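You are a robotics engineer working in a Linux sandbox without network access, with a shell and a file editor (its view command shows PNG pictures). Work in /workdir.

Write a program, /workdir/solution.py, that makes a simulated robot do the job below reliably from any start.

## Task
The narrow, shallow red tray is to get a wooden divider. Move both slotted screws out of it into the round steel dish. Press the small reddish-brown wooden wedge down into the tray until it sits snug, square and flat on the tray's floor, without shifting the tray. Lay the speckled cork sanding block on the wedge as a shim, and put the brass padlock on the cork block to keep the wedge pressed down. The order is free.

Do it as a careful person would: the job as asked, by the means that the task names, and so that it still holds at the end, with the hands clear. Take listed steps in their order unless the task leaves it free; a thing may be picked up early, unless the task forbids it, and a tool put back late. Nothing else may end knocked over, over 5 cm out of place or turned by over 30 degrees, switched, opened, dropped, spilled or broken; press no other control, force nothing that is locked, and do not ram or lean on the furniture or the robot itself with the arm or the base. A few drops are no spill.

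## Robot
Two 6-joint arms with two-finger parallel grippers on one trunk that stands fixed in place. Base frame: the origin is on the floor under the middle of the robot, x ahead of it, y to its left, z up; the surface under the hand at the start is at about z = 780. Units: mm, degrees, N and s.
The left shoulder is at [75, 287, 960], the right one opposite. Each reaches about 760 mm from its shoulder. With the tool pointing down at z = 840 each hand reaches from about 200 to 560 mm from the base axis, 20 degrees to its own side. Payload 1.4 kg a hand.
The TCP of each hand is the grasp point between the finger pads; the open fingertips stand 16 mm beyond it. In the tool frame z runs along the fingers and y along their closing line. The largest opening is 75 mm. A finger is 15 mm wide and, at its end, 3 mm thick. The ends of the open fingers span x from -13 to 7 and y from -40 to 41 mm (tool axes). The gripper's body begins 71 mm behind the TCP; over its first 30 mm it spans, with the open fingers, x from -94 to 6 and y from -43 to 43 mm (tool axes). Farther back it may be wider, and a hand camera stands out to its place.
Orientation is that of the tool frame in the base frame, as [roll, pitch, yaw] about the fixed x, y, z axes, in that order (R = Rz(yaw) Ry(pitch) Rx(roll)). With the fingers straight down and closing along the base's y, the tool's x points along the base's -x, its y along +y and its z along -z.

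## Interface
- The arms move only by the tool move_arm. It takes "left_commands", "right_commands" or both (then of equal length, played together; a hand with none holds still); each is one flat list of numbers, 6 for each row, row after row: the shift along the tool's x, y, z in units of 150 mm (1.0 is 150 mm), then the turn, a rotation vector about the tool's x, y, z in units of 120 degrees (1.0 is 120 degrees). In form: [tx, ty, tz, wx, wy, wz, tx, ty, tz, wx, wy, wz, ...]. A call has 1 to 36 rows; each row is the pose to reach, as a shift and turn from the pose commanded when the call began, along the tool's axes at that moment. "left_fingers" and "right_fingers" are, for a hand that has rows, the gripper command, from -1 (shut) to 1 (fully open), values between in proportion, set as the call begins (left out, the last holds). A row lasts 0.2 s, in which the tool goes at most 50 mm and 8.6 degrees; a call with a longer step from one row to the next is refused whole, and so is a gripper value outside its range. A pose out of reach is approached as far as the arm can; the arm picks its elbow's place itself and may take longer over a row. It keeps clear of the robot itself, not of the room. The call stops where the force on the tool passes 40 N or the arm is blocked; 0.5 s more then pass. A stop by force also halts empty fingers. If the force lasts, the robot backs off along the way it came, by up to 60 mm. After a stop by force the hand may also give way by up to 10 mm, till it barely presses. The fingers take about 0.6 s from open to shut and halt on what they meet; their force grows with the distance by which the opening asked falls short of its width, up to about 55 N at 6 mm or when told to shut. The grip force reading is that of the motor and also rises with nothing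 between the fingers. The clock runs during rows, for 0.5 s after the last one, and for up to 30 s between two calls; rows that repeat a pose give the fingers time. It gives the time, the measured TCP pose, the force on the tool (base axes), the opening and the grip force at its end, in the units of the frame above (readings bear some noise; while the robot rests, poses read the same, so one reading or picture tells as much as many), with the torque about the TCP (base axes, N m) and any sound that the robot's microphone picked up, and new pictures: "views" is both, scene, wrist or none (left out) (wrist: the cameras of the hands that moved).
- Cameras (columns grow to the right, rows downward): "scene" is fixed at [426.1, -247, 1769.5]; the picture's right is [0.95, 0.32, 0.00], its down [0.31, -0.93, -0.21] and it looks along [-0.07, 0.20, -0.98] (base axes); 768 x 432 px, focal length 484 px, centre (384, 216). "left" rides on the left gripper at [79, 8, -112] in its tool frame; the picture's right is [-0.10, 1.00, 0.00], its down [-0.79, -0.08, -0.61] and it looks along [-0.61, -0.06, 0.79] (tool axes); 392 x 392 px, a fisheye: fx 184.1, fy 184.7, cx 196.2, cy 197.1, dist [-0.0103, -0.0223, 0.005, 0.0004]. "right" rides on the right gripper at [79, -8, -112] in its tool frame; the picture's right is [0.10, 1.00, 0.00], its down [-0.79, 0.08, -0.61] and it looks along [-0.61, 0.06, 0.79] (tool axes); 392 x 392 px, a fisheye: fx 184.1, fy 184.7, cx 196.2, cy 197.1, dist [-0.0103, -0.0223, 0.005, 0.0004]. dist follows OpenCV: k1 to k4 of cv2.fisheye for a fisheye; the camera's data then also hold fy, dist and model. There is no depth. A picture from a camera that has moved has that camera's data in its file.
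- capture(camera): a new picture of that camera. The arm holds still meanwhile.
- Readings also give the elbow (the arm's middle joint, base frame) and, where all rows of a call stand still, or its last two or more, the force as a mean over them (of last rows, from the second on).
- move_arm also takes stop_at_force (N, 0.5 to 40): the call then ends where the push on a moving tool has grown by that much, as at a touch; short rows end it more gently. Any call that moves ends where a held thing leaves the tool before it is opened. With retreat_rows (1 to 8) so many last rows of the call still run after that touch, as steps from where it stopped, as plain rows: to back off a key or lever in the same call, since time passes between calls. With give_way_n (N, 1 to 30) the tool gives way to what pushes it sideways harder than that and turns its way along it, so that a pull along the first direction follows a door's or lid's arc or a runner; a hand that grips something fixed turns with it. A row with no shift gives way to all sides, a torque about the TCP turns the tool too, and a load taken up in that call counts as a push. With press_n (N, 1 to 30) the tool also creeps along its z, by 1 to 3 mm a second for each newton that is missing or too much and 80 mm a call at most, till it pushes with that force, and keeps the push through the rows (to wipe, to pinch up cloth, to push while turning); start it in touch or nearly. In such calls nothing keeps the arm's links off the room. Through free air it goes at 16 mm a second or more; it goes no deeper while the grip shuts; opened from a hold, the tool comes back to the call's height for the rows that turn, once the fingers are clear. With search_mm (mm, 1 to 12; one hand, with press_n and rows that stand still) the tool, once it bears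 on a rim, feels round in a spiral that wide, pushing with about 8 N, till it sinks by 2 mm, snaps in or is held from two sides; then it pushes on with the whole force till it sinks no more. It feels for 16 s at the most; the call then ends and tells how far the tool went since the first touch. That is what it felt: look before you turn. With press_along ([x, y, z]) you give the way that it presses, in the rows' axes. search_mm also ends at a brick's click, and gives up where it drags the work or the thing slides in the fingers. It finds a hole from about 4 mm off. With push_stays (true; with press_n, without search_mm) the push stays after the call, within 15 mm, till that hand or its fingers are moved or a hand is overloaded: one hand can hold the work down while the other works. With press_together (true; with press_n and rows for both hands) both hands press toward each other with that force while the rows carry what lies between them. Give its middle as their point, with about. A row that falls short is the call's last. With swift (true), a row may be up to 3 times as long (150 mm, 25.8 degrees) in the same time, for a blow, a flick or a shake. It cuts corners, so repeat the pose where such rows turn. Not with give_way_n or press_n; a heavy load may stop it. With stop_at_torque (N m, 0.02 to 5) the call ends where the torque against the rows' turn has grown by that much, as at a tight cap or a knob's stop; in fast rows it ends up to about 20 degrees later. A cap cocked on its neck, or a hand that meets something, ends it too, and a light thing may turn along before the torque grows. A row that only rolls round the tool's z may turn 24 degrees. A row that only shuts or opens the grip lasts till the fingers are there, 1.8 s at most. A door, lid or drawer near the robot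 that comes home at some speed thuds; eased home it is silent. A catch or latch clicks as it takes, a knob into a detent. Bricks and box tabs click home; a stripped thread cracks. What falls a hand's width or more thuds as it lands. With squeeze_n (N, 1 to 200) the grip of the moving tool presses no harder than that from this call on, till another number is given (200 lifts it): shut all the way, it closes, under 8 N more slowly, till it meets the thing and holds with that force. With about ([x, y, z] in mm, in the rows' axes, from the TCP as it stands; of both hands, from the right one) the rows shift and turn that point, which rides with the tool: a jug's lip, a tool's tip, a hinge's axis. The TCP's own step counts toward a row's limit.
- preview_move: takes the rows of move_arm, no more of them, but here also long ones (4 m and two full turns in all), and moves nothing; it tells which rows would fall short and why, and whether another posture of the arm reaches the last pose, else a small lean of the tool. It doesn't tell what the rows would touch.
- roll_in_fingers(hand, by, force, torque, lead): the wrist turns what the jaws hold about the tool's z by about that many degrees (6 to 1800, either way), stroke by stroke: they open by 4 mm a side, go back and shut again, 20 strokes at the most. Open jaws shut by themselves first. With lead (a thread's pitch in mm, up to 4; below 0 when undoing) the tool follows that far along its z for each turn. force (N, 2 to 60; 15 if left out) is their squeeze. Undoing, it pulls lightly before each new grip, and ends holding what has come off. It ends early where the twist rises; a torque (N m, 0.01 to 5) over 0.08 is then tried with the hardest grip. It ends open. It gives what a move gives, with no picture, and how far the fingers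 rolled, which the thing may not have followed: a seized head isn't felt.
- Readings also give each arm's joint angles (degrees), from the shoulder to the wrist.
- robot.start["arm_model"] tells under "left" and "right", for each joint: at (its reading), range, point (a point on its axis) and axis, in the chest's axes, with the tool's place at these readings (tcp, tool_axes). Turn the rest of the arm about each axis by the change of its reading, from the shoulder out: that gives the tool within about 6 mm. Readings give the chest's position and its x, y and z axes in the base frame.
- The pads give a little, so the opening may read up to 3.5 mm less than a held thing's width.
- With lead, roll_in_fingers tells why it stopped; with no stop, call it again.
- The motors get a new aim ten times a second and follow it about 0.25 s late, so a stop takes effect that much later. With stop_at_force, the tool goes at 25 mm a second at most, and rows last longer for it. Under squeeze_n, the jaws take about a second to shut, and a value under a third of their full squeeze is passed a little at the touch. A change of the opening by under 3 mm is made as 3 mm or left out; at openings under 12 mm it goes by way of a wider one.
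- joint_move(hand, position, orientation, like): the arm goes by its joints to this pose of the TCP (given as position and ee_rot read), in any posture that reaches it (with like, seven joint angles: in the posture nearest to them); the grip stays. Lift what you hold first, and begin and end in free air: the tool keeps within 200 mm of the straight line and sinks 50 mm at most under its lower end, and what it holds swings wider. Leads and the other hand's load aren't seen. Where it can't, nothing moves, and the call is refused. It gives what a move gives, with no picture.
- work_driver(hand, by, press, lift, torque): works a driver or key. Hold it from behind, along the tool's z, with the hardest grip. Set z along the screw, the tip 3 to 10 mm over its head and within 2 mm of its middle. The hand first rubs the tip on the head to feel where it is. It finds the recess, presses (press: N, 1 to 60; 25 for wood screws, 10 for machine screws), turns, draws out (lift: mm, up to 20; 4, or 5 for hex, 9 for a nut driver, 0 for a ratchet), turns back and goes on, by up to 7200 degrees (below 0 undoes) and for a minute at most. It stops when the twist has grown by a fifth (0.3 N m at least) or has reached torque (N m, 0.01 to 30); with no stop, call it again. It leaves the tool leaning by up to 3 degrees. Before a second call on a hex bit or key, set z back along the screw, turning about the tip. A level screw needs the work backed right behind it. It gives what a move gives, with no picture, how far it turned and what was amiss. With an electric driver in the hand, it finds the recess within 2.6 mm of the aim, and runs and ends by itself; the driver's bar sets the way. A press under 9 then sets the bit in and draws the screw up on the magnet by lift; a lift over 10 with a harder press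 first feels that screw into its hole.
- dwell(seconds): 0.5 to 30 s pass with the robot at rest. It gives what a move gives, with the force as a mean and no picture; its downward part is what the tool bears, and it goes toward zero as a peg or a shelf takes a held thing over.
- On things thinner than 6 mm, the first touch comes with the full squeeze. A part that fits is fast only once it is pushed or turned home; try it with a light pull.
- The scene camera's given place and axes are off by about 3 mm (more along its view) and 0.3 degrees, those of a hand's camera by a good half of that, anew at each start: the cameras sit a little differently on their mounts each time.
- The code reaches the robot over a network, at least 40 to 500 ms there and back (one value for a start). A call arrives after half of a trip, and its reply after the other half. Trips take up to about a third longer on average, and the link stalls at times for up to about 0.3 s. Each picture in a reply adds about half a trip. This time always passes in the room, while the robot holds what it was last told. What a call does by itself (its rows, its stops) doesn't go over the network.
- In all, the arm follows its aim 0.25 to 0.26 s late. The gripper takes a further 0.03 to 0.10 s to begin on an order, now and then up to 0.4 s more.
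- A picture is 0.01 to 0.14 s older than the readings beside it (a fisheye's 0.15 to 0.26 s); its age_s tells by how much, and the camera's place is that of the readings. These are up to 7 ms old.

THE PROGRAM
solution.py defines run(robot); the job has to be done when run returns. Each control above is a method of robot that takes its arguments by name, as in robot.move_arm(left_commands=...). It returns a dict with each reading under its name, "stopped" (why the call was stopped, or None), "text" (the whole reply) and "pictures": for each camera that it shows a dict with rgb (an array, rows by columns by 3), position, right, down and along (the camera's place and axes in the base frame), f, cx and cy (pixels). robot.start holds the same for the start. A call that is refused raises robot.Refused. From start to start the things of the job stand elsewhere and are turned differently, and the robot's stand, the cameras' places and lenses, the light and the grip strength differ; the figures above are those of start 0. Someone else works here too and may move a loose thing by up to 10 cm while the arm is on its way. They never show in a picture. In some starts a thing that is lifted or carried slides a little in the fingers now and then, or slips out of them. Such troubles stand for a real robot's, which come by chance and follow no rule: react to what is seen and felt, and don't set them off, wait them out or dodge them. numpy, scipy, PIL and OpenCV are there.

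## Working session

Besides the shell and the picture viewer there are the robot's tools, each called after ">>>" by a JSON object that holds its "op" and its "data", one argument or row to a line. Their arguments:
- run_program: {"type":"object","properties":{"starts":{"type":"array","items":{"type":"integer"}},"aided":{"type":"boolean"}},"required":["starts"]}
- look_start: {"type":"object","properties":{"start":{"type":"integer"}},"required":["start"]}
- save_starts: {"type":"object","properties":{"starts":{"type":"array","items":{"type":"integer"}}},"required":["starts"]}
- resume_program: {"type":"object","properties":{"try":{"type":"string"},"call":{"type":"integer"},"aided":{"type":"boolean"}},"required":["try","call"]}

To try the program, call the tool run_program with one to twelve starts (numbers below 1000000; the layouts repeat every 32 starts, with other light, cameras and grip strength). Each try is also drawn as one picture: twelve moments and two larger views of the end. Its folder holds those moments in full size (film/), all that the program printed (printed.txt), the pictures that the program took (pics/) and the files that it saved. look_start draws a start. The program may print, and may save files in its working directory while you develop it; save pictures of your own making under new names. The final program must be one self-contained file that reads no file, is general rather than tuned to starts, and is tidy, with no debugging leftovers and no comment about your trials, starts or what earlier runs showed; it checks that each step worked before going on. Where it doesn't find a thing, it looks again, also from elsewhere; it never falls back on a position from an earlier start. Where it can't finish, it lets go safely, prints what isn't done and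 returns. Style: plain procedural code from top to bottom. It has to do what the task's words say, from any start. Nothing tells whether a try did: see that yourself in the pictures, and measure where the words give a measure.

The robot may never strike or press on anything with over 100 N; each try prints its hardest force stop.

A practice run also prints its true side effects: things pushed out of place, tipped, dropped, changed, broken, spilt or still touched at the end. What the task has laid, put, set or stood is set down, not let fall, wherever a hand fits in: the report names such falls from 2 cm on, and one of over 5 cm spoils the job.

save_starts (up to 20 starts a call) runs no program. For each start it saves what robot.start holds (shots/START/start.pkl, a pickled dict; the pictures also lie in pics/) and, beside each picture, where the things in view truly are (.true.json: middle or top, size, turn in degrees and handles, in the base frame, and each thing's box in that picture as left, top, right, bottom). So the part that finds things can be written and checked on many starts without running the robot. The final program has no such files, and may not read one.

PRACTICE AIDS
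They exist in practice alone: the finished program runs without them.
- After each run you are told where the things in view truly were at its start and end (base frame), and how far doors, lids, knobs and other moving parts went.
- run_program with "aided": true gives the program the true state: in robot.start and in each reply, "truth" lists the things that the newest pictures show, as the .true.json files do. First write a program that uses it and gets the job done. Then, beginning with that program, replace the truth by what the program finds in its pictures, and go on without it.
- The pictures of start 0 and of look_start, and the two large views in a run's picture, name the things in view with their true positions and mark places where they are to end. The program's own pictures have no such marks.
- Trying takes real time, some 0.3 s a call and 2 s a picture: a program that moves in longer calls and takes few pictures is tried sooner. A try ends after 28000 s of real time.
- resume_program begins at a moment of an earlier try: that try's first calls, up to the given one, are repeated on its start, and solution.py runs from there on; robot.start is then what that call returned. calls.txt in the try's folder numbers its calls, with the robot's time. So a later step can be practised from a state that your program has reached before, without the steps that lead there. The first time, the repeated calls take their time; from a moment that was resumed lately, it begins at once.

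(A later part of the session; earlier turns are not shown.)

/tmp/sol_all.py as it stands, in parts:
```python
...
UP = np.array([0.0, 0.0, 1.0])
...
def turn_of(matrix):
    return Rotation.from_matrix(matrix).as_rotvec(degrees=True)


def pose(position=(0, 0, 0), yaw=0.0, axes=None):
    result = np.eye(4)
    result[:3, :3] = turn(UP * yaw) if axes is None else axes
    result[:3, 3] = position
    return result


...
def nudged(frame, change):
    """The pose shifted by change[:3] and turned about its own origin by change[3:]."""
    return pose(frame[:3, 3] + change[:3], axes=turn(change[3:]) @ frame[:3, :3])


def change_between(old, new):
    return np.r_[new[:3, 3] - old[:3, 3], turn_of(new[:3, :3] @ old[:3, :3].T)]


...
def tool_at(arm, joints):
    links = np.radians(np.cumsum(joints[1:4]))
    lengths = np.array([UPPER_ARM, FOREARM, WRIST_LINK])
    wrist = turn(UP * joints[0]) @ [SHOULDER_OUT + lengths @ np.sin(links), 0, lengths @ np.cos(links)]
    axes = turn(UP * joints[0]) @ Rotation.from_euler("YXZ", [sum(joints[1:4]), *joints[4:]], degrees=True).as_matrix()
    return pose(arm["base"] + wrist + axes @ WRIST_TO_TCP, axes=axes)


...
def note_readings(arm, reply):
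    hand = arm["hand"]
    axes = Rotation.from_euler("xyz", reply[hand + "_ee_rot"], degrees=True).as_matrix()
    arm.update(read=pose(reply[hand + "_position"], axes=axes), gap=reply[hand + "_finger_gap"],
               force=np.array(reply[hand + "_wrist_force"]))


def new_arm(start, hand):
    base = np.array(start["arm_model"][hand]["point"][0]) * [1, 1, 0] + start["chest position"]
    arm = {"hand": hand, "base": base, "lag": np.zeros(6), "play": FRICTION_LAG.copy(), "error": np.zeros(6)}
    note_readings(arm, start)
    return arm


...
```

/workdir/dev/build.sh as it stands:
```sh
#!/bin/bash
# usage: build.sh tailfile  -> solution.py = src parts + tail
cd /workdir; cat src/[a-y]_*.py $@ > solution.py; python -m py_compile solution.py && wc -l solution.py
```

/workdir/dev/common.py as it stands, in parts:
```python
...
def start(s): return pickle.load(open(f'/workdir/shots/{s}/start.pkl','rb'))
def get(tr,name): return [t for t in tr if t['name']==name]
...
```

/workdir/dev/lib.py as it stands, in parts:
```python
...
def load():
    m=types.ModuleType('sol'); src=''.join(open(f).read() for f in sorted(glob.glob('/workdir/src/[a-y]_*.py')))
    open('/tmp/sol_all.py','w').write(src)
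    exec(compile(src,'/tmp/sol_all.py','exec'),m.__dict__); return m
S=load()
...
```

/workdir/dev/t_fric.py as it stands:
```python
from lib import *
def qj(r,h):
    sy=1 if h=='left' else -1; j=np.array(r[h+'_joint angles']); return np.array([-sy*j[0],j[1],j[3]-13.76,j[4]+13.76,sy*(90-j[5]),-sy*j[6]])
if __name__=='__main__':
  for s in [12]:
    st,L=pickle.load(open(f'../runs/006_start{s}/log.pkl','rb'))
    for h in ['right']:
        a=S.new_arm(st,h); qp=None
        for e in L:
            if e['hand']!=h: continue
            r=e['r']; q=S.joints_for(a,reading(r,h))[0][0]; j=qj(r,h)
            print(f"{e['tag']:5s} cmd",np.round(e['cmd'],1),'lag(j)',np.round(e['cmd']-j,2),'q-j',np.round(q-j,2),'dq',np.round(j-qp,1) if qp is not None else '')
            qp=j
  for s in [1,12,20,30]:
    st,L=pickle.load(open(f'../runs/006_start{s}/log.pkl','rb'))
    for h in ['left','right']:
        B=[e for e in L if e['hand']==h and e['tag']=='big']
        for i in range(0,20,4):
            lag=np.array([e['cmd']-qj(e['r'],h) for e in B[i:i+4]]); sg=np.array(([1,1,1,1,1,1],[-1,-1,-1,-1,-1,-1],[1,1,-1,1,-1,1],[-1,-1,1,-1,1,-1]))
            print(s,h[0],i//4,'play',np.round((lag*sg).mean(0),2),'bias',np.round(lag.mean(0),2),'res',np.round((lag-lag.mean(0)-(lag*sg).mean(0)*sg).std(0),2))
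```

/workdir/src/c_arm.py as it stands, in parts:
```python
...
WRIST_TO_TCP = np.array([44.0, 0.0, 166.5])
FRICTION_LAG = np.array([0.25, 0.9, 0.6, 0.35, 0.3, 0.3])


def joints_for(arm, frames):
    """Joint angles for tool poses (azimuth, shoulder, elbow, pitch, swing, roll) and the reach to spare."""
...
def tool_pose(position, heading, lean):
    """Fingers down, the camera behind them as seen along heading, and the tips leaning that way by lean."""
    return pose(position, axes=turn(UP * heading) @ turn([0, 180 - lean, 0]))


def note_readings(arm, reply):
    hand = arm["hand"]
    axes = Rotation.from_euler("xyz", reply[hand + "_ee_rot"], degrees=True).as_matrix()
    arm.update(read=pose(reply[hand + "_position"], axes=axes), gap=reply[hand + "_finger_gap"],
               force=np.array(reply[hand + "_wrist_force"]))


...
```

View /tmp/m.png

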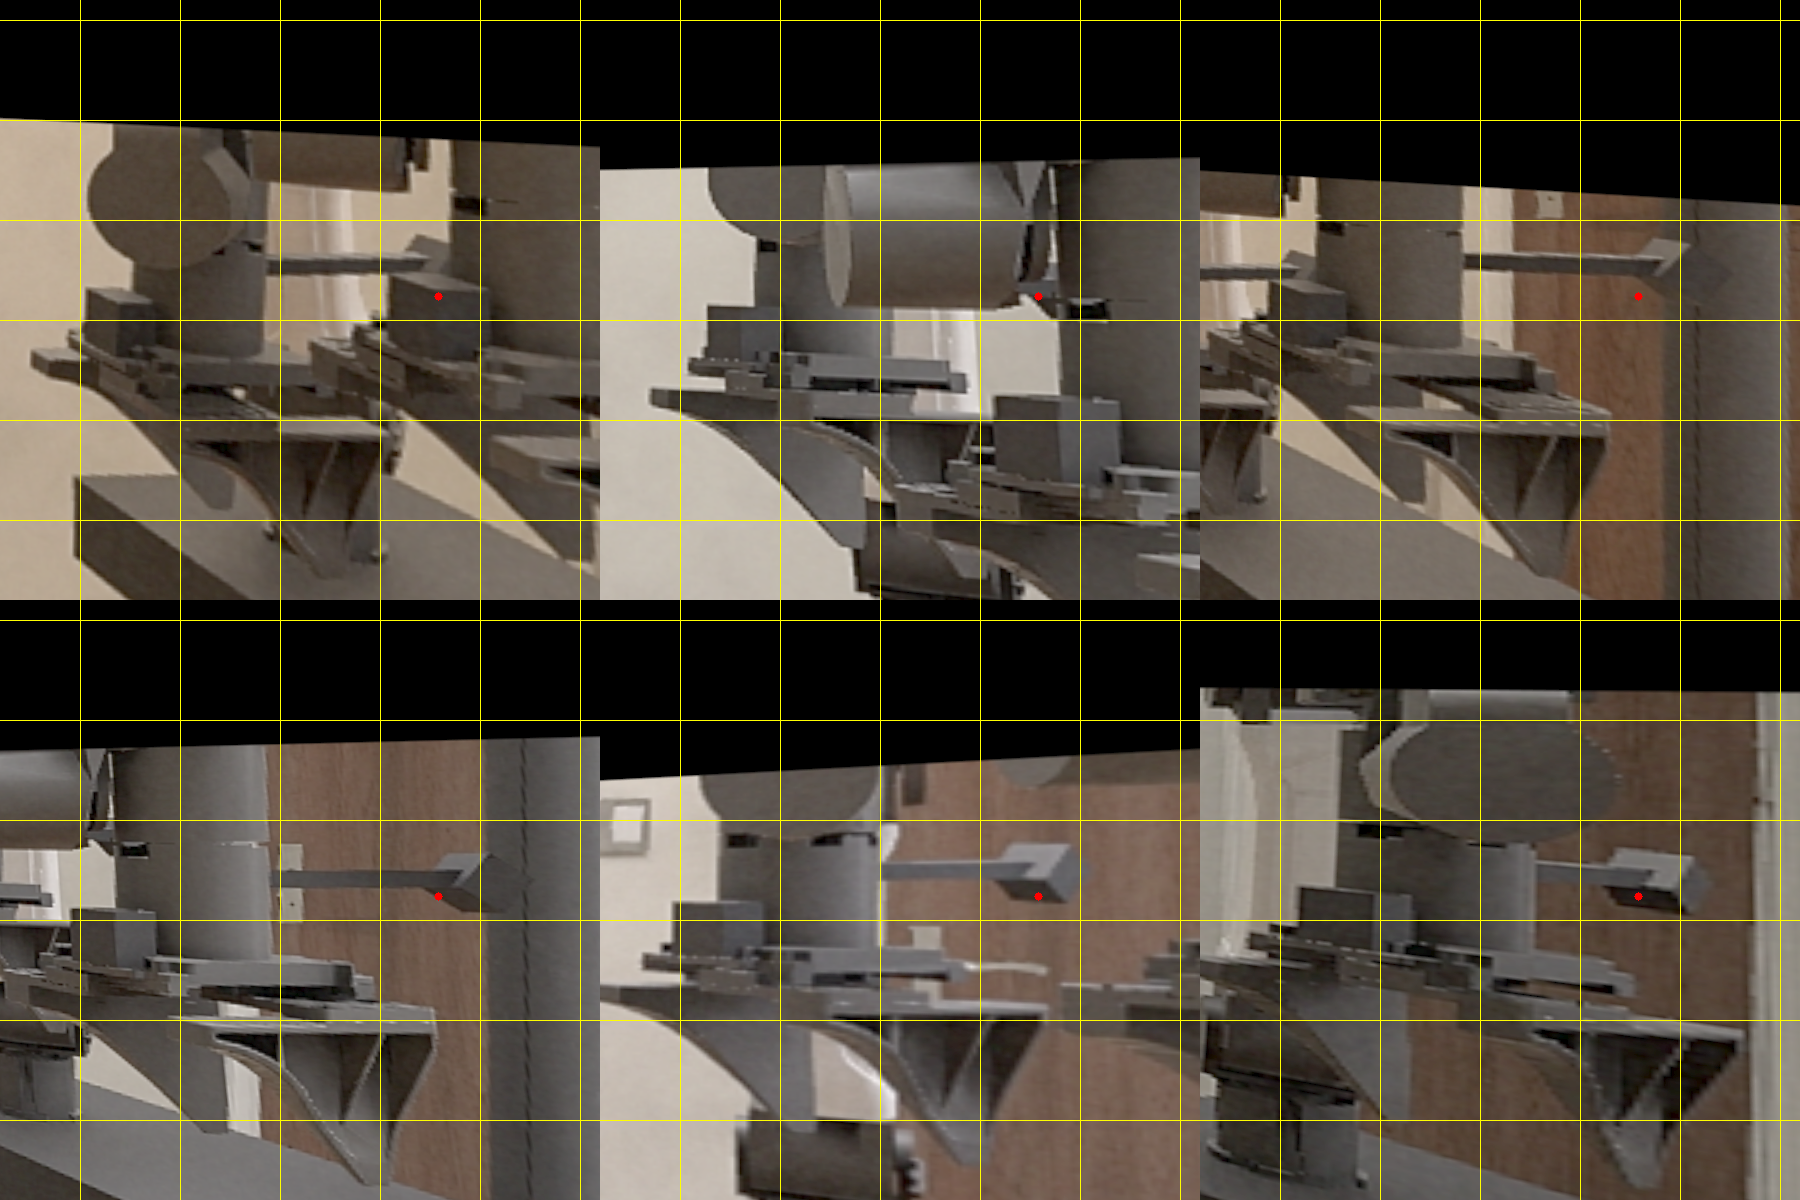

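```bash
cd /workdir/dev; cat > t_k.py <<'E'
from lib import *
from t_fric import qj
def jac(a,q):
    T=S.tool_at(a,q); return np.array([S.change_between(T,S.tool_at(a,q+0.01*d))/0.01 for d in np.eye(6)]).T
X=[];Y=[];tags=[]
for s in [1,12,20,30]:
    st,L=pickle.load(open(f'../runs/006_start{s}/log.pkl','rb'))
    for h in ['left','right']:
        a=S.new_arm(st,h)
        for e in L:
            if e['hand']!=h: continue
            r=e['r']; q=qj(r,h); J=jac(a,q); J[:3]*=180/np.pi/1000
            w=np.r_[r.get(h+'_mean force',r[h+'_wrist_force']),r[h+'_wrist_torque']]
            X.append(e['cmd']-q); Y.append(-J.T@w); tags.append(e['tag'])
            if s==12 and h=='right': print(e['tag'],np.round(X[-1],2),np.round(Y[-1],2),np.round(w,1))
X=np.array(X);Y=np.array(Y)
for j in range(6): print(j,'tau/lag',np.polyfit(X[:,j],Y[:,j],1),'inverse',1/np.polyfit(Y[:,j],X[:,j],1)[0],np.corrcoef(X[:,j],Y[:,j])[0,1],'rms tau',Y[:,j].std())
E
python t_k.py
```

```text
jm [-0.31 -0.61  0.5  -0.32 -0.36  0.1 ] [-0.09  0.54  2.1   1.28 -0.01 -0.01] [ 5.6 -0.2  3.5 -0.1  0.1 -0. ]
go [ 0.33  0.3  -0.25  0.15  0.4   0.29] [ 0.04 -0.08 -0.63 -0.52 -0.04  0.06] [-1.9 -0.8  0.2  0.   0.   0. ]
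big [0.33 0.4  0.45 0.25 0.3  0.29] [ 0.36  0.47  0.53  0.11 -0.17  0.06] [ 1.  -1.1  1.6  0.  -0.   0. ]
big [-0.17 -0.4  -0.35 -0.35 -0.5  -0.21] [-0.16 -0.22  0.32  0.44  0.05 -0.1 ] [ 1.6  1.2 -1.  -0.1  0.  -0. ]
dwell [-0.07 -0.4  -0.35 -0.35 -0.5  -0.21] [-0.21 -0.3  -0.    0.22  0.07 -0.06] [ 0.7  1.  -1.2 -0.   0.  -0. ]
big [ 0.23  0.5  -0.25  0.25 -0.1   0.09] [-0.02 -0.24 -1.1  -0.8  -0.1   0.11] [-3.2 -1.3 -0.2 -0.  -0.   0. ]
big [-0.17 -0.8   0.45 -0.45  0.1  -0.31] [-0.21  0.39  1.52  1.05  0.21 -0.13] [ 4.2  2.   0.5  0.   0.  -0. ]
go [ 0.25  0.61 -0.43  0.54 -0.19 -0.33] [ 0.32 -0.67 -1.88 -1.38 -0.16 -0.06] [-5.4 -2.3 -1.  -0.  -0.  -0. ]
big [0.25 0.31 0.47 0.14 0.31 0.37] [ 0.16  0.3   0.27  0.07 -0.1   0.08] [ 0.5 -0.4  0.7  0.  -0.   0. ]
big [-0.15 -0.69 -0.13 -0.36 -0.29 -0.33] [-0.14 -0.24  0.75  0.89  0.04 -0.03] [ 3.5  1.4 -1.  -0.   0.  -0.1]
dwell [-0.15 -0.69 -0.13 -0.26 -0.29 -0.33] [-0.14 -0.13  0.56  0.65 -0.   -0.07] [ 2.4  1.2 -0.6 -0.1 -0.  -0.1]
big [ 0.15  0.81 -0.33  0.24 -0.09  0.37] [ 0.15 -0.23 -1.   -0.83 -0.1   0.  ] [-3.2 -1.6 -0.1 -0.  -0.   0. ]
big [-0.15 -0.79  0.27 -0.26  0.31 -0.33] [-0.16  0.7   2.52  1.99  0.07  0.07] [ 7.9  2.4  0.6  0.   0.  -0. ]
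small [-0.03 -0.39 -0.13  0.04  0.11 -0.13] [-0.05  0.15  0.64  0.51  0.04 -0.  ] [ 2.1  0.7  0.1  0.   0.  -0. ]
small [-0.21  0.01 -0.33 -0.16 -0.09  0.07] [ 0.33 -1.22 -2.14 -1.27 -0.09 -0.01] [-5.  -2.2 -2.5  0.   0.   0. ]
small [-0.09  0.41 -0.63  0.14 -0.29  0.27] [ 0.42 -0.41 -1.21 -0.89 -0.16  0.  ] [-3.4 -2.  -0.6  0.  -0.   0. ]
small [ 0.03  0.41 -0.23 -0.06 -0.29  0.07] [ 0.5  -0.5  -1.32 -0.97 -0.19  0.03] [-3.5 -2.3 -0.7  0.   0.   0. ]
small [ 0.05  0.71 -0.53  0.24 -0.39  0.17] [-0.09 -0.37 -1.22 -0.94 -0.   -0.03] [-3.9 -0.8 -0.4 -0.  -0.   0. ]
small [ 0.17  0.71 -0.43  0.14 -0.09  0.37] [ 0.08 -0.36 -1.29 -1.02 -0.07  0.02] [-4.  -1.4 -0.3 -0.  -0.   0. ]
small [ 0.19  0.91 -0.73  0.44 -0.29  0.47] [ 0.67 -0.23 -1.11 -0.93 -0.29 -0.  ] [-3.3 -2.6  0.  -0.  -0.  -0. ]
small [ 0.11  0.51 -0.13 -0.16 -0.29  0.17] [ 0.36 -0.21 -0.89 -0.72 -0.21  0.01] [-2.7 -1.7 -0.1 -0.  -0.   0. ]
small [ 0.23  0.81 -0.43  0.04 -0.19  0.27] [ 0.26  0.2   0.02 -0.11 -0.21  0.04] [-0.2 -0.8  0.6 -0.1 -0.   0. ]
go [ 0.16  0.83 -0.98  0.41 -0.29  0.11] [ 0.12 -1.67 -2.88 -2.33 -0.05 -0.03] [-9.3 -3.  -2.6  0.  -0.1  0. ]
big [0.26 0.63 0.42 0.11 0.51 0.51] [ 0.12  0.63  0.69  0.39 -0.07  0.1 ] [1.9 0.2 1.2 0.  0.  0.1]
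big [-0.24 -0.97 -0.38 -0.29 -0.59 -0.19] [-0.   -1.12 -0.96 -0.44 -0.02 -0.06] [-1.5 -0.3 -2.2 -0.   0.  -0. ]
dwell [-0.24 -0.97 -0.38 -0.29 -0.59 -0.19] [-0.12 -0.94 -0.67 -0.17  0.01 -0.05] [-0.8  0.1 -2.  -0.  -0.  -0. ]
big [ 0.06  0.83  0.22  0.41 -0.29  0.31] [ 0.22  0.79  0.51  0.1  -0.08  0.04] [ 0.5 -0.4  1.6  0.  -0.   0. ]
big [-0.14 -0.77  0.12 -0.29  0.31 -0.29] [-0.2   0.97  2.54  2.38  0.06  0.02] [ 9.6  2.9  1.  -0.   0.1 -0.1]
go [-0.05  0.6  -0.33 -0.07 -0.39 -0.32] [-0.03 -1.58 -2.89 -2.58 -0.01 -0.16] [-9.5 -4.2 -1.9 -0.   0.  -0. ]
big [0.25 0.2  0.37 0.03 0.21 0.38] [ 0.24  0.67  0.83  0.59 -0.02  0.07] [2.4 0.6 1.  0.  0.  0. ]
big [-0.15 -0.5  -0.43  0.33 -0.39 -0.32] [-0.01  0.51  1.56  1.62 -0.03  0.05] [ 6.4  2.8  0.5 -0.   0.  -0. ]
dwell [-0.15 -0.5  -0.53  0.33 -0.39 -0.32] [-0.03  1.12  2.2   2.03 -0.03  0.05] [ 7.7  3.4  1.6 -0.   0.  -0.1]
big [ 0.25  0.6  -0.23  0.13 -0.09  0.38] [ 0.2  -0.54 -0.96 -0.86 -0.07 -0.01] [-3.  -2.  -0.6  0.  -0.   0. ]
big [-0.15 -0.6  -0.43 -0.27 -0.09 -0.32] [-0.08  0.7   1.77  1.69  0.06  0.06] [6.6 2.8 0.6 0.  0.  0. ]
go [-0.28  1.61 -1.99  0.8   0.24  0.29] [ 0.13 -1.07 -2.1  -2.04 -0.06  0.19] [-8.3 -2.7 -1.   0.   0.   0. ]
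big [0.32 0.31 0.01 0.2  0.54 0.49] [-0.15  1.01  1.24  0.98  0.08 -0.02] [3.6 1.2 1.2 0.  0.  0.1]
big [-0.28 -0.79 -0.19 -0.1  -0.56 -0.21] [-0.28 -1.55 -0.98 -0.34  0.11  0.01] [-0.2  0.4 -2.6 -0.   0.   0. ]
dwell [-0.28 -0.79 -0.19 -0.1  -0.56 -0.21] [-0.23 -0.55 -0.01  0.33  0.07 -0.09] [ 1.9  1.  -1.  -0.  -0.  -0.1]
big [ 0.12  1.51 -0.69  0.5  -0.16  0.09] [ 0.08  0.01 -0.35 -0.5  -0.11  0.07] [-1.9 -0.7  0.4 -0.1  0.1 -0. ]
big [-0.28 -0.19 -1.49  0.6   0.24 -0.31] [-0.72  0.99  2.51  2.52  0.37 -0.28] [11.   3.9  0.7  0.   0.1 -0. ]
small [-0.16  0.61 -1.39  0.3   0.04 -0.11] [ 0.27 -1.53 -2.16 -1.8  -0.07  0.13] [-7.1 -2.2 -2.   0.   0.   0. ]
small [-0.14  0.81 -1.29  0.6  -0.16  0.09] [-0.33  0.93  0.83  0.49  0.07 -0.05] [1.4 0.9 1.5 0.  0.  0. ]
small [-0.02  1.11 -1.29  0.5  -0.16  0.19] [ 0.42 -1.25 -2.17 -2.   -0.21  0.2 ] [-8.2 -2.7 -1.4 -0.  -0.  -0. ]
small [ 0.    1.31 -1.29  0.7  -0.26  0.39] [-0.04 -0.19 -0.9  -1.03 -0.06  0.15] [-4.7 -1.2  0.1 -0.  -0.   0.1]
small [ 0.12  1.21 -1.29  1.   -0.16  0.29] [ 1.33 -1.18 -2.25 -2.15 -0.48  0.27] [-8.6 -4.4 -1.2 -0.  -0.  -0. ]
small [ 0.14  1.11 -1.09  0.7  -0.26  0.39] [ 0.41 -1.62 -2.37 -2.04 -0.2   0.22] [-8.2 -2.8 -2.  -0.  -0.1  0. ]
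small [ 0.16  0.41  0.31 -0.2  -0.46  0.19] [ 0.49 -0.72 -2.   -2.16 -0.26  0.25] [-9.5 -3.3 -0.3 -0.  -0.1  0. ]
small [ 0.18  0.51 -1.29  0.4  -0.16  0.29] [ 1.65 -3.1  -4.36 -3.7  -0.53  0.42] [-14.3  -6.6  -3.6  -0.   -0.1   0. ]
small [ 0.2   0.81 -0.39  0.1  -0.36  0.19] [ 1.05 -1.73 -2.68 -2.42 -0.35  0.25] [-9.6 -4.3 -1.9  0.  -0.1  0. ]
go [-0.44 -0.41  0.58 -0.16 -0.35 -0.33] [-0.21  0.21  0.93  0.65  0.12  0.  ] [ 2.7 -0.7  1.2 -0.   0.  -0. ]
0 tau/lag [0.56 0.05] inverse 3.2657383129741473 0.4151116872762225 rms tau 0.2886002555883192
1 tau/lag [-0.07 -0.21] inverse -11.639587752084138 -0.07974333840405688 rms tau 0.7373159669617045
2 tau/lag [ 0.6  -0.24] inverse 6.056997424649939 0.31380866317822004 rms tau 1.3467774038597546
3 tau/lag [-0.69 -0.26] inverse -9.558021595560387 -0.26938164055715913 rms tau 1.169448281574164
4 tau/lag [ 0.06 -0.02] inverse 2.4155911181986007 0.156913305412081 rms tau 0.11772975079611309
5 tau/lag [0.15 0.01] inverse 0.7404345974992809 0.45610938820021674 rms tau 0.10354882365778767
```

```bash
cd /workdir; python - <<'E'
p='/workdir/src/c_arm.py'; s=open(p).read()
s=s.replace('''FRICTION_LAG = np.array([0.25, 0.9, 0.6, 0.35, 0.3, 0.3])
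''','''BACKLASH = 0.16
''')
s=s[:s.index('def note_readings')]+'''def slopes_at(arm, joints):
    """How the tool shifts and turns for a degree of each joint."""
    here = tool_at(arm, joints)
    return np.array([change_between(here, tool_at(arm, joints + 0.01 * one)) for one in np.eye(6)]).T / 0.01


def play_at(joints):
    """How far each joint trails its aim. The shoulder's friction grows with its load."""
    return np.array([0.15 + BACKLASH, 0.45 + 0.5 * np.sin(np.radians(max(joints[1], 0))), 0.3, 0.22, 0.28, 0.27])


def note_readings(arm, reply, turned_at=None):
    """Takes the joints from a reply. The first joint's link trails its motor by the backlash."""
    hand = arm["hand"]
    axes = Rotation.from_euler("xyz", reply[hand + "_ee_rot"], degrees=True).as_matrix()
    joints = joints_for(arm, pose(reply[hand + "_position"], axes=axes))[0][0]
    link = arm.get("joints", joints)[0] if turned_at is None else turned_at
    joints[0] = np.clip(link, joints[0] - BACKLASH, joints[0] + BACKLASH)
    arm.update(joints=joints, read=tool_at(arm, joints), gap=reply[hand + "_finger_gap"],
               force=np.array(reply.get(hand + "_mean force", reply[hand + "_wrist_force"])))


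def new_arm(start, hand):
    base = np.array(start["arm_model"][hand]["point"][0]) * [1, 1, 0] + start["chest position"]
    arm = {"hand": hand, "base": base, "lag": np.zeros(6)}
    note_readings(arm, start)
    return arm


def send(robot, arm, aims, hold=2, fingers=None, **options):
    """Plays joint aims as rows, and keeps track of how far each joint's aim is ahead of it."""
    hand = arm["hand"]
    path = [arm["joints"] + arm["lag"]]
    for aim in aims:
        step = change_between(tool_at(arm, path[-1]), tool_at(arm, aim))
        parts = int(max(np.linalg.norm(step[:3]) / 40, np.linalg.norm(step[3:]) / 7)) + 1
        path += list(np.linspace(path[-1], aim, parts + 1)[1:])
    path += [path[-1]] * hold
    if fingers is not None:
        options[hand + "_fingers"] = float(np.clip(fingers / 37.5 - 1, -1, 1))
    done, reply = 0, {"stopped": None}
    while done < len(path) - 1 and not reply["stopped"]:
        origin, rows = np.linalg.inv(tool_at(arm, path[done])), []
        for aim in path[done + 1:done + 33]:
            local = origin @ tool_at(arm, aim)
            rows += [*(local[:3, 3] / 150), *(turn_of(local[:3, :3]) / 120)]
        done += len(rows) // 6
        reply = robot.move_arm(**{hand + "_commands": [float(value) for value in rows]},
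                               **{**options, "views": options.get("views", "none") if done == len(path) - 1 else "none"})
    far = [aim[0] for aim in path[1:] if abs(aim[0] - path[-1][0]) > 1]
    note_readings(arm, reply, far[-1] if far and not reply["stopped"] else None)
    arm["lag"] = np.zeros(6) if reply["stopped"] else path[-1] - arm["joints"]
    return reply


def follow(robot, arm, frames, **options):
    """Takes the tool's reading through these poses, aiming each joint ahead by what its friction holds back."""
    path = joints_for(arm, frames)[0]
    now, way, aims = arm["joints"], np.zeros(6), []
    for joints in path:
        moving = abs(joints - now) > 0.06
        way, now = np.where(moving, np.sign(joints - now), way), np.where(moving, joints, now)
        aims.append(now + way * play_at(joints))
    before = arm["joints"]
    reply = send(robot, arm, aims, **options)
    if not reply["stopped"]:
        # What the joints that slid trail beyond their friction is a drift of the aim, mostly a shift.
        slid = (way != 0) & ((abs(arm["joints"] - before) > 0.2) | (np.ptp(path, axis=0) > 1))
        to_joints = np.linalg.inv(slopes_at(arm, arm["joints"]))
        drift = to_joints @ np.diag([1.2, 1.2, 1.2, 0.1, 0.1, 0.1]) ** 2 @ to_joints.T
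        beyond = (arm["lag"] - way * play_at(arm["joints"]))[slid]
        arm["lag"] -= drift[:, slid] @ np.linalg.solve(drift[np.ix_(slid, slid)] + 0.2 ** 2 * np.eye(slid.sum()), beyond)
    return reply
'''
open(p,'w').write(s)
E
cat > dev/x_pos.py <<'E'

import pickle
def run(robot):
    st=robot.start; LOG=[]; rng=np.random.default_rng(int(abs(st['left_position'][0])*10))
    for h,sy in (('left',1),('right',-1)):
        a=new_arm(st,h)
        def go(G,tag,**kw):
            q0=a['joints']; q1=joints_for(a,G)[0][0]; d=change_between(a['read'],G)
            n=max(2,int(np.linalg.norm(d[:3])/(25 if tag=='go' else 6))+1)
            fr=[tool_at(a,q) for q in np.linspace(q0,q1,n+1)[1:]] if tag=='go' else [nudged(a['read'],d*i/n) for i in range(1,n+1)]
            r=follow(robot,a,fr,**kw); r.pop('truth',None)
            LOG.append(dict(hand=h,tag=tag,goal=G,read=a['read'],q=a['joints'],q0=q0,q1=q1,lag=a['lag'].copy(),r=r))
            return change_between(G,a['read'])
        for rad,lean in ((300,0),(400,5),(470,15),(520,25),(560,35),(600,42),(620,42),(440,10)):
            az=-sy*rng.uniform(5,25); p=a['base']*[1,1,0]+[rad*np.cos(np.radians(az)),rad*np.sin(np.radians(az)),860]; hd=az+rng.uniform(-20,20)
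            go(tool_pose(p+40*UP,hd,lean),'go')
            go(tool_pose(p+14*UP+np.r_[rng.normal(0,3,2),0],hd,lean),'down1')
            p=p+np.r_[rng.normal(0,1,2),0]
            go(tool_pose(p+14*UP,hd,lean),'fix1')
            G=tool_pose(p,hd,lean); go(G,'down2')
            for k in range(3): go(G,'fix2')
            r=send(robot,a,[],hold=3,fingers=40+20*(len(LOG)%2)); LOG.append(dict(hand=h,tag='still',goal=LOG[-1]['read'],read=a['read'],q=a['joints'],lag=a['lag'].copy(),r=r))
            go(tool_pose(p+40*UP,hd,lean),'up')
        go(tool_pose([260,440*sy,990],0,10),'go')
    pickle.dump((dict((k,v) for k,v in st.items() if k!='pictures'),LOG),open('log.pkl','wb'))
E
dev/build.sh dev/x_pos.py
```

```text
630 solution.py
```

>>> {"op": "run_program", "data": {
  "starts": [1,12,30]
}}

```text
start 1: the program ran to its end; ended at 251 s after 146 calls; force stops 0; side effects: none; picture: runs/007_start1/film.png
truly, at the start (base frame, mm): steel dish middle [624.0, 72.0, 790.0], turned -156.0 degrees; wood offcut middle [467.0, -75.0, 789.0], turned 134.0 degrees; screw tray top [628.0, -70.0, 784.0], turned 170.0 degrees; sanding block middle [487.0, -209.0, 795.0], turned 101.0 degrees; padlock middle [433.0, 111.0, 787.0], turned -7.0 degrees; red screw tray middle [628.0, -70.0, 786.0], turned 170.0 degrees; stay nut middle [605.0, 63.0, 788.0], turned -156.0 degrees; stay nut middle [626.0, 93.0, 788.0], turned -106.0 degrees; stay nut middle [641.0, 60.0, 788.0], turned -131.0 degrees; middle bench drawer middle [540.0, 60.0, 650.0], slid to 0.0 (shut 0.0, open 328.0)
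truly, at the end (base frame, mm): steel dish middle [624.0, 72.0, 790.0], turned -156.0 degrees; wood offcut middle [467.0, -75.0, 789.0], turned 134.0 degrees; screw tray top [628.0, -70.0, 784.0], turned 170.0 degrees; sanding block middle [473.0, -271.0, 795.0], turned 102.0 degrees; padlock middle [433.0, 111.0, 787.0], turned -7.0 degrees; right bench drawer middle [540.0, -434.0, 650.0], slid to 0.0 (shut 0.0, open 328.0)
truly, parts that move: middle bench drawer slides from 0 (shut) to 328 (open) mm: 0 at the start, 0 to 0 on the way, 0 at the end; near latch rod of the blue locker door slides from 0 (shut) to 16 (open) mm: 0 at the start, 0 to 0 on the way, 0 at the end; left bench drawer slides from 0 (shut) to 328 (open) mm: 0 at the start, 0 to 0 on the way, 0 at the end; right bench drawer slides from 0 (shut) to 328 (open) mm: 0 at the start, 0 to 0 on the way, 0 at the end

start 12: the program ran to its end; ended at 259 s after 146 calls; force stops 0; side effects: none; picture: runs/007_start12/film.png
truly, at the start (base frame, mm): slotted screw middle [551.0, -42.0, 791.0], turned -75.0 degrees; steel dish middle [519.0, 175.0, 790.0], turned 105.0 degrees; slotted screw middle [562.0, -85.0, 791.0], turned -75.0 degrees; wood offcut middle [450.0, -101.0, 789.0], turned -165.0 degrees; screw tray top [556.0, -61.0, 784.0], turned -75.0 degrees; sanding block middle [444.0, -307.0, 795.0], turned -174.0 degrees; padlock middle [396.0, 45.0, 787.0], turned -82.0 degrees; stay nut middle [504.0, 160.0, 788.0], turned 130.0 degrees; stay nut middle [514.0, 195.0, 788.0], turned 105.0 degrees; stay nut middle [539.0, 169.0, 788.0], turned 155.0 degrees; red screw tray middle [556.0, -61.0, 786.0], turned -75.0 degrees; middle bench drawer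 middle [490.0, 10.0, 650.0], slid to 0.0 (shut 0.0, open 328.0)
truly, at the end (base frame, mm): slotted screw middle [551.0, -42.0, 791.0], turned -75.0 degrees; steel dish middle [519.0, 175.0, 790.0], turned 105.0 degrees; slotted screw middle [562.0, -85.0, 791.0], turned -75.0 degrees; wood offcut middle [450.0, -101.0, 789.0], turned -165.0 degrees; screw tray top [556.0, -61.0, 784.0], turned -75.0 degrees; sanding block middle [444.0, -307.0, 795.0], turned -174.0 degrees; padlock middle [396.0, 45.0, 787.0], turned -82.0 degrees; right bench drawer middle [490.0, -484.0, 650.0], slid to 0.0 (shut 0.0, open 328.0); stay nut middle [514.0, 195.0, 788.0], turned 105.0 degrees; left bench drawer middle [491.0, 503.0, 650.0], slid to 0.0 (shut 0.0, open 328.0); stay nut middle [504.0, 160.0, 788.0], turned 130.0 degrees; stay nut middle [539.0, 169.0, 788.0], turned 155.0 degrees
truly, parts that move: middle bench drawer slides from 0 (shut) to 328 (open) mm: 0 at the start, 0 to 0 on the way, 0 at the end; left bench drawer slides from 0 (shut) to 328 (open) mm: 0 at the start, 0 to 0 on the way, 0 at the end; near latch rod of the blue locker door slides from 0 (shut) to 16 (open) mm: 0 at the start, 0 to 0 on the way, 0 at the end; right bench drawer slides from 0 (shut) to 328 (open) mm: 0 at the start, 0 to 0 on the way, 0 at the end

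start 30: the program ran to its end; ended at 248 s after 146 calls; force stops 0; side effects: none; picture: runs/007_start30/film.png
truly, at the start (base frame, mm): steel dish middle [533.0, 77.0, 790.0], turned 96.0 degrees; wood offcut middle [384.0, -62.0, 789.0], turned -149.0 degrees; screw tray top [524.0, -83.0, 784.0], turned 9.0 degrees; sanding block middle [453.0, -244.0, 795.0], turned -23.0 degrees; padlock middle [331.0, 34.0, 787.0], turned 163.0 degrees; stay nut middle [516.0, 64.0, 788.0], turned 121.0 degrees; red screw tray middle [524.0, -83.0, 786.0], turned 9.0 degrees; stay nut middle [531.0, 98.0, 788.0], turned 96.0 degrees; stay nut middle [552.0, 69.0, 788.0], turned 146.0 degrees; middle bench drawer middle [440.0, 60.0, 650.0], slid to 0.0 (shut 0.0, open 328.0)
truly, at the end (base frame, mm): steel dish middle [533.0, 77.0, 790.0], turned 96.0 degrees; wood offcut middle [384.0, -62.0, 789.0], turned -149.0 degrees; screw tray top [524.0, -83.0, 784.0], turned 9.0 degrees; sanding block middle [453.0, -244.0, 795.0], turned -23.0 degrees; padlock middle [331.0, 34.0, 787.0], turned 163.0 degrees; right bench drawer middle [440.0, -434.0, 650.0], slid to 0.0 (shut 0.0, open 328.0); left bench drawer middle [441.0, 553.0, 650.0], slid to 0.0 (shut 0.0, open 328.0); punch middle [660.0, -485.0, 791.0], turned -3.0 degrees; hardwood block middle [640.0, -385.0, 805.0], turned -177.0 degrees
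truly, parts that move: middle bench drawer slides from 0 (shut) to 328 (open) mm: 0 at the start, 0 to 0 on the way, 0 at the end; near latch rod of the blue locker door slides from 0 (shut) to 16 (open) mm: 0 at the start, 0 to 0 on the way, 0 at the end; left bench drawer slides from 0 (shut) to 328 (open) mm: 0 at the start, 0 to 0 on the way, 0 at the end; nuts drawer slides from 0 (shut) to 131 (open) mm: 0 at the start, 0 to 0 on the way, 0 at the end; washers drawer slides from 0 (shut) to 131 (open) mm: 0 at the start, 0 to 0 on the way, 0 at the end; right bench drawer slides from 0 (shut) to 328 (open) mm: 0 at the start, 0 to 0 on the way, 0 at the end
```

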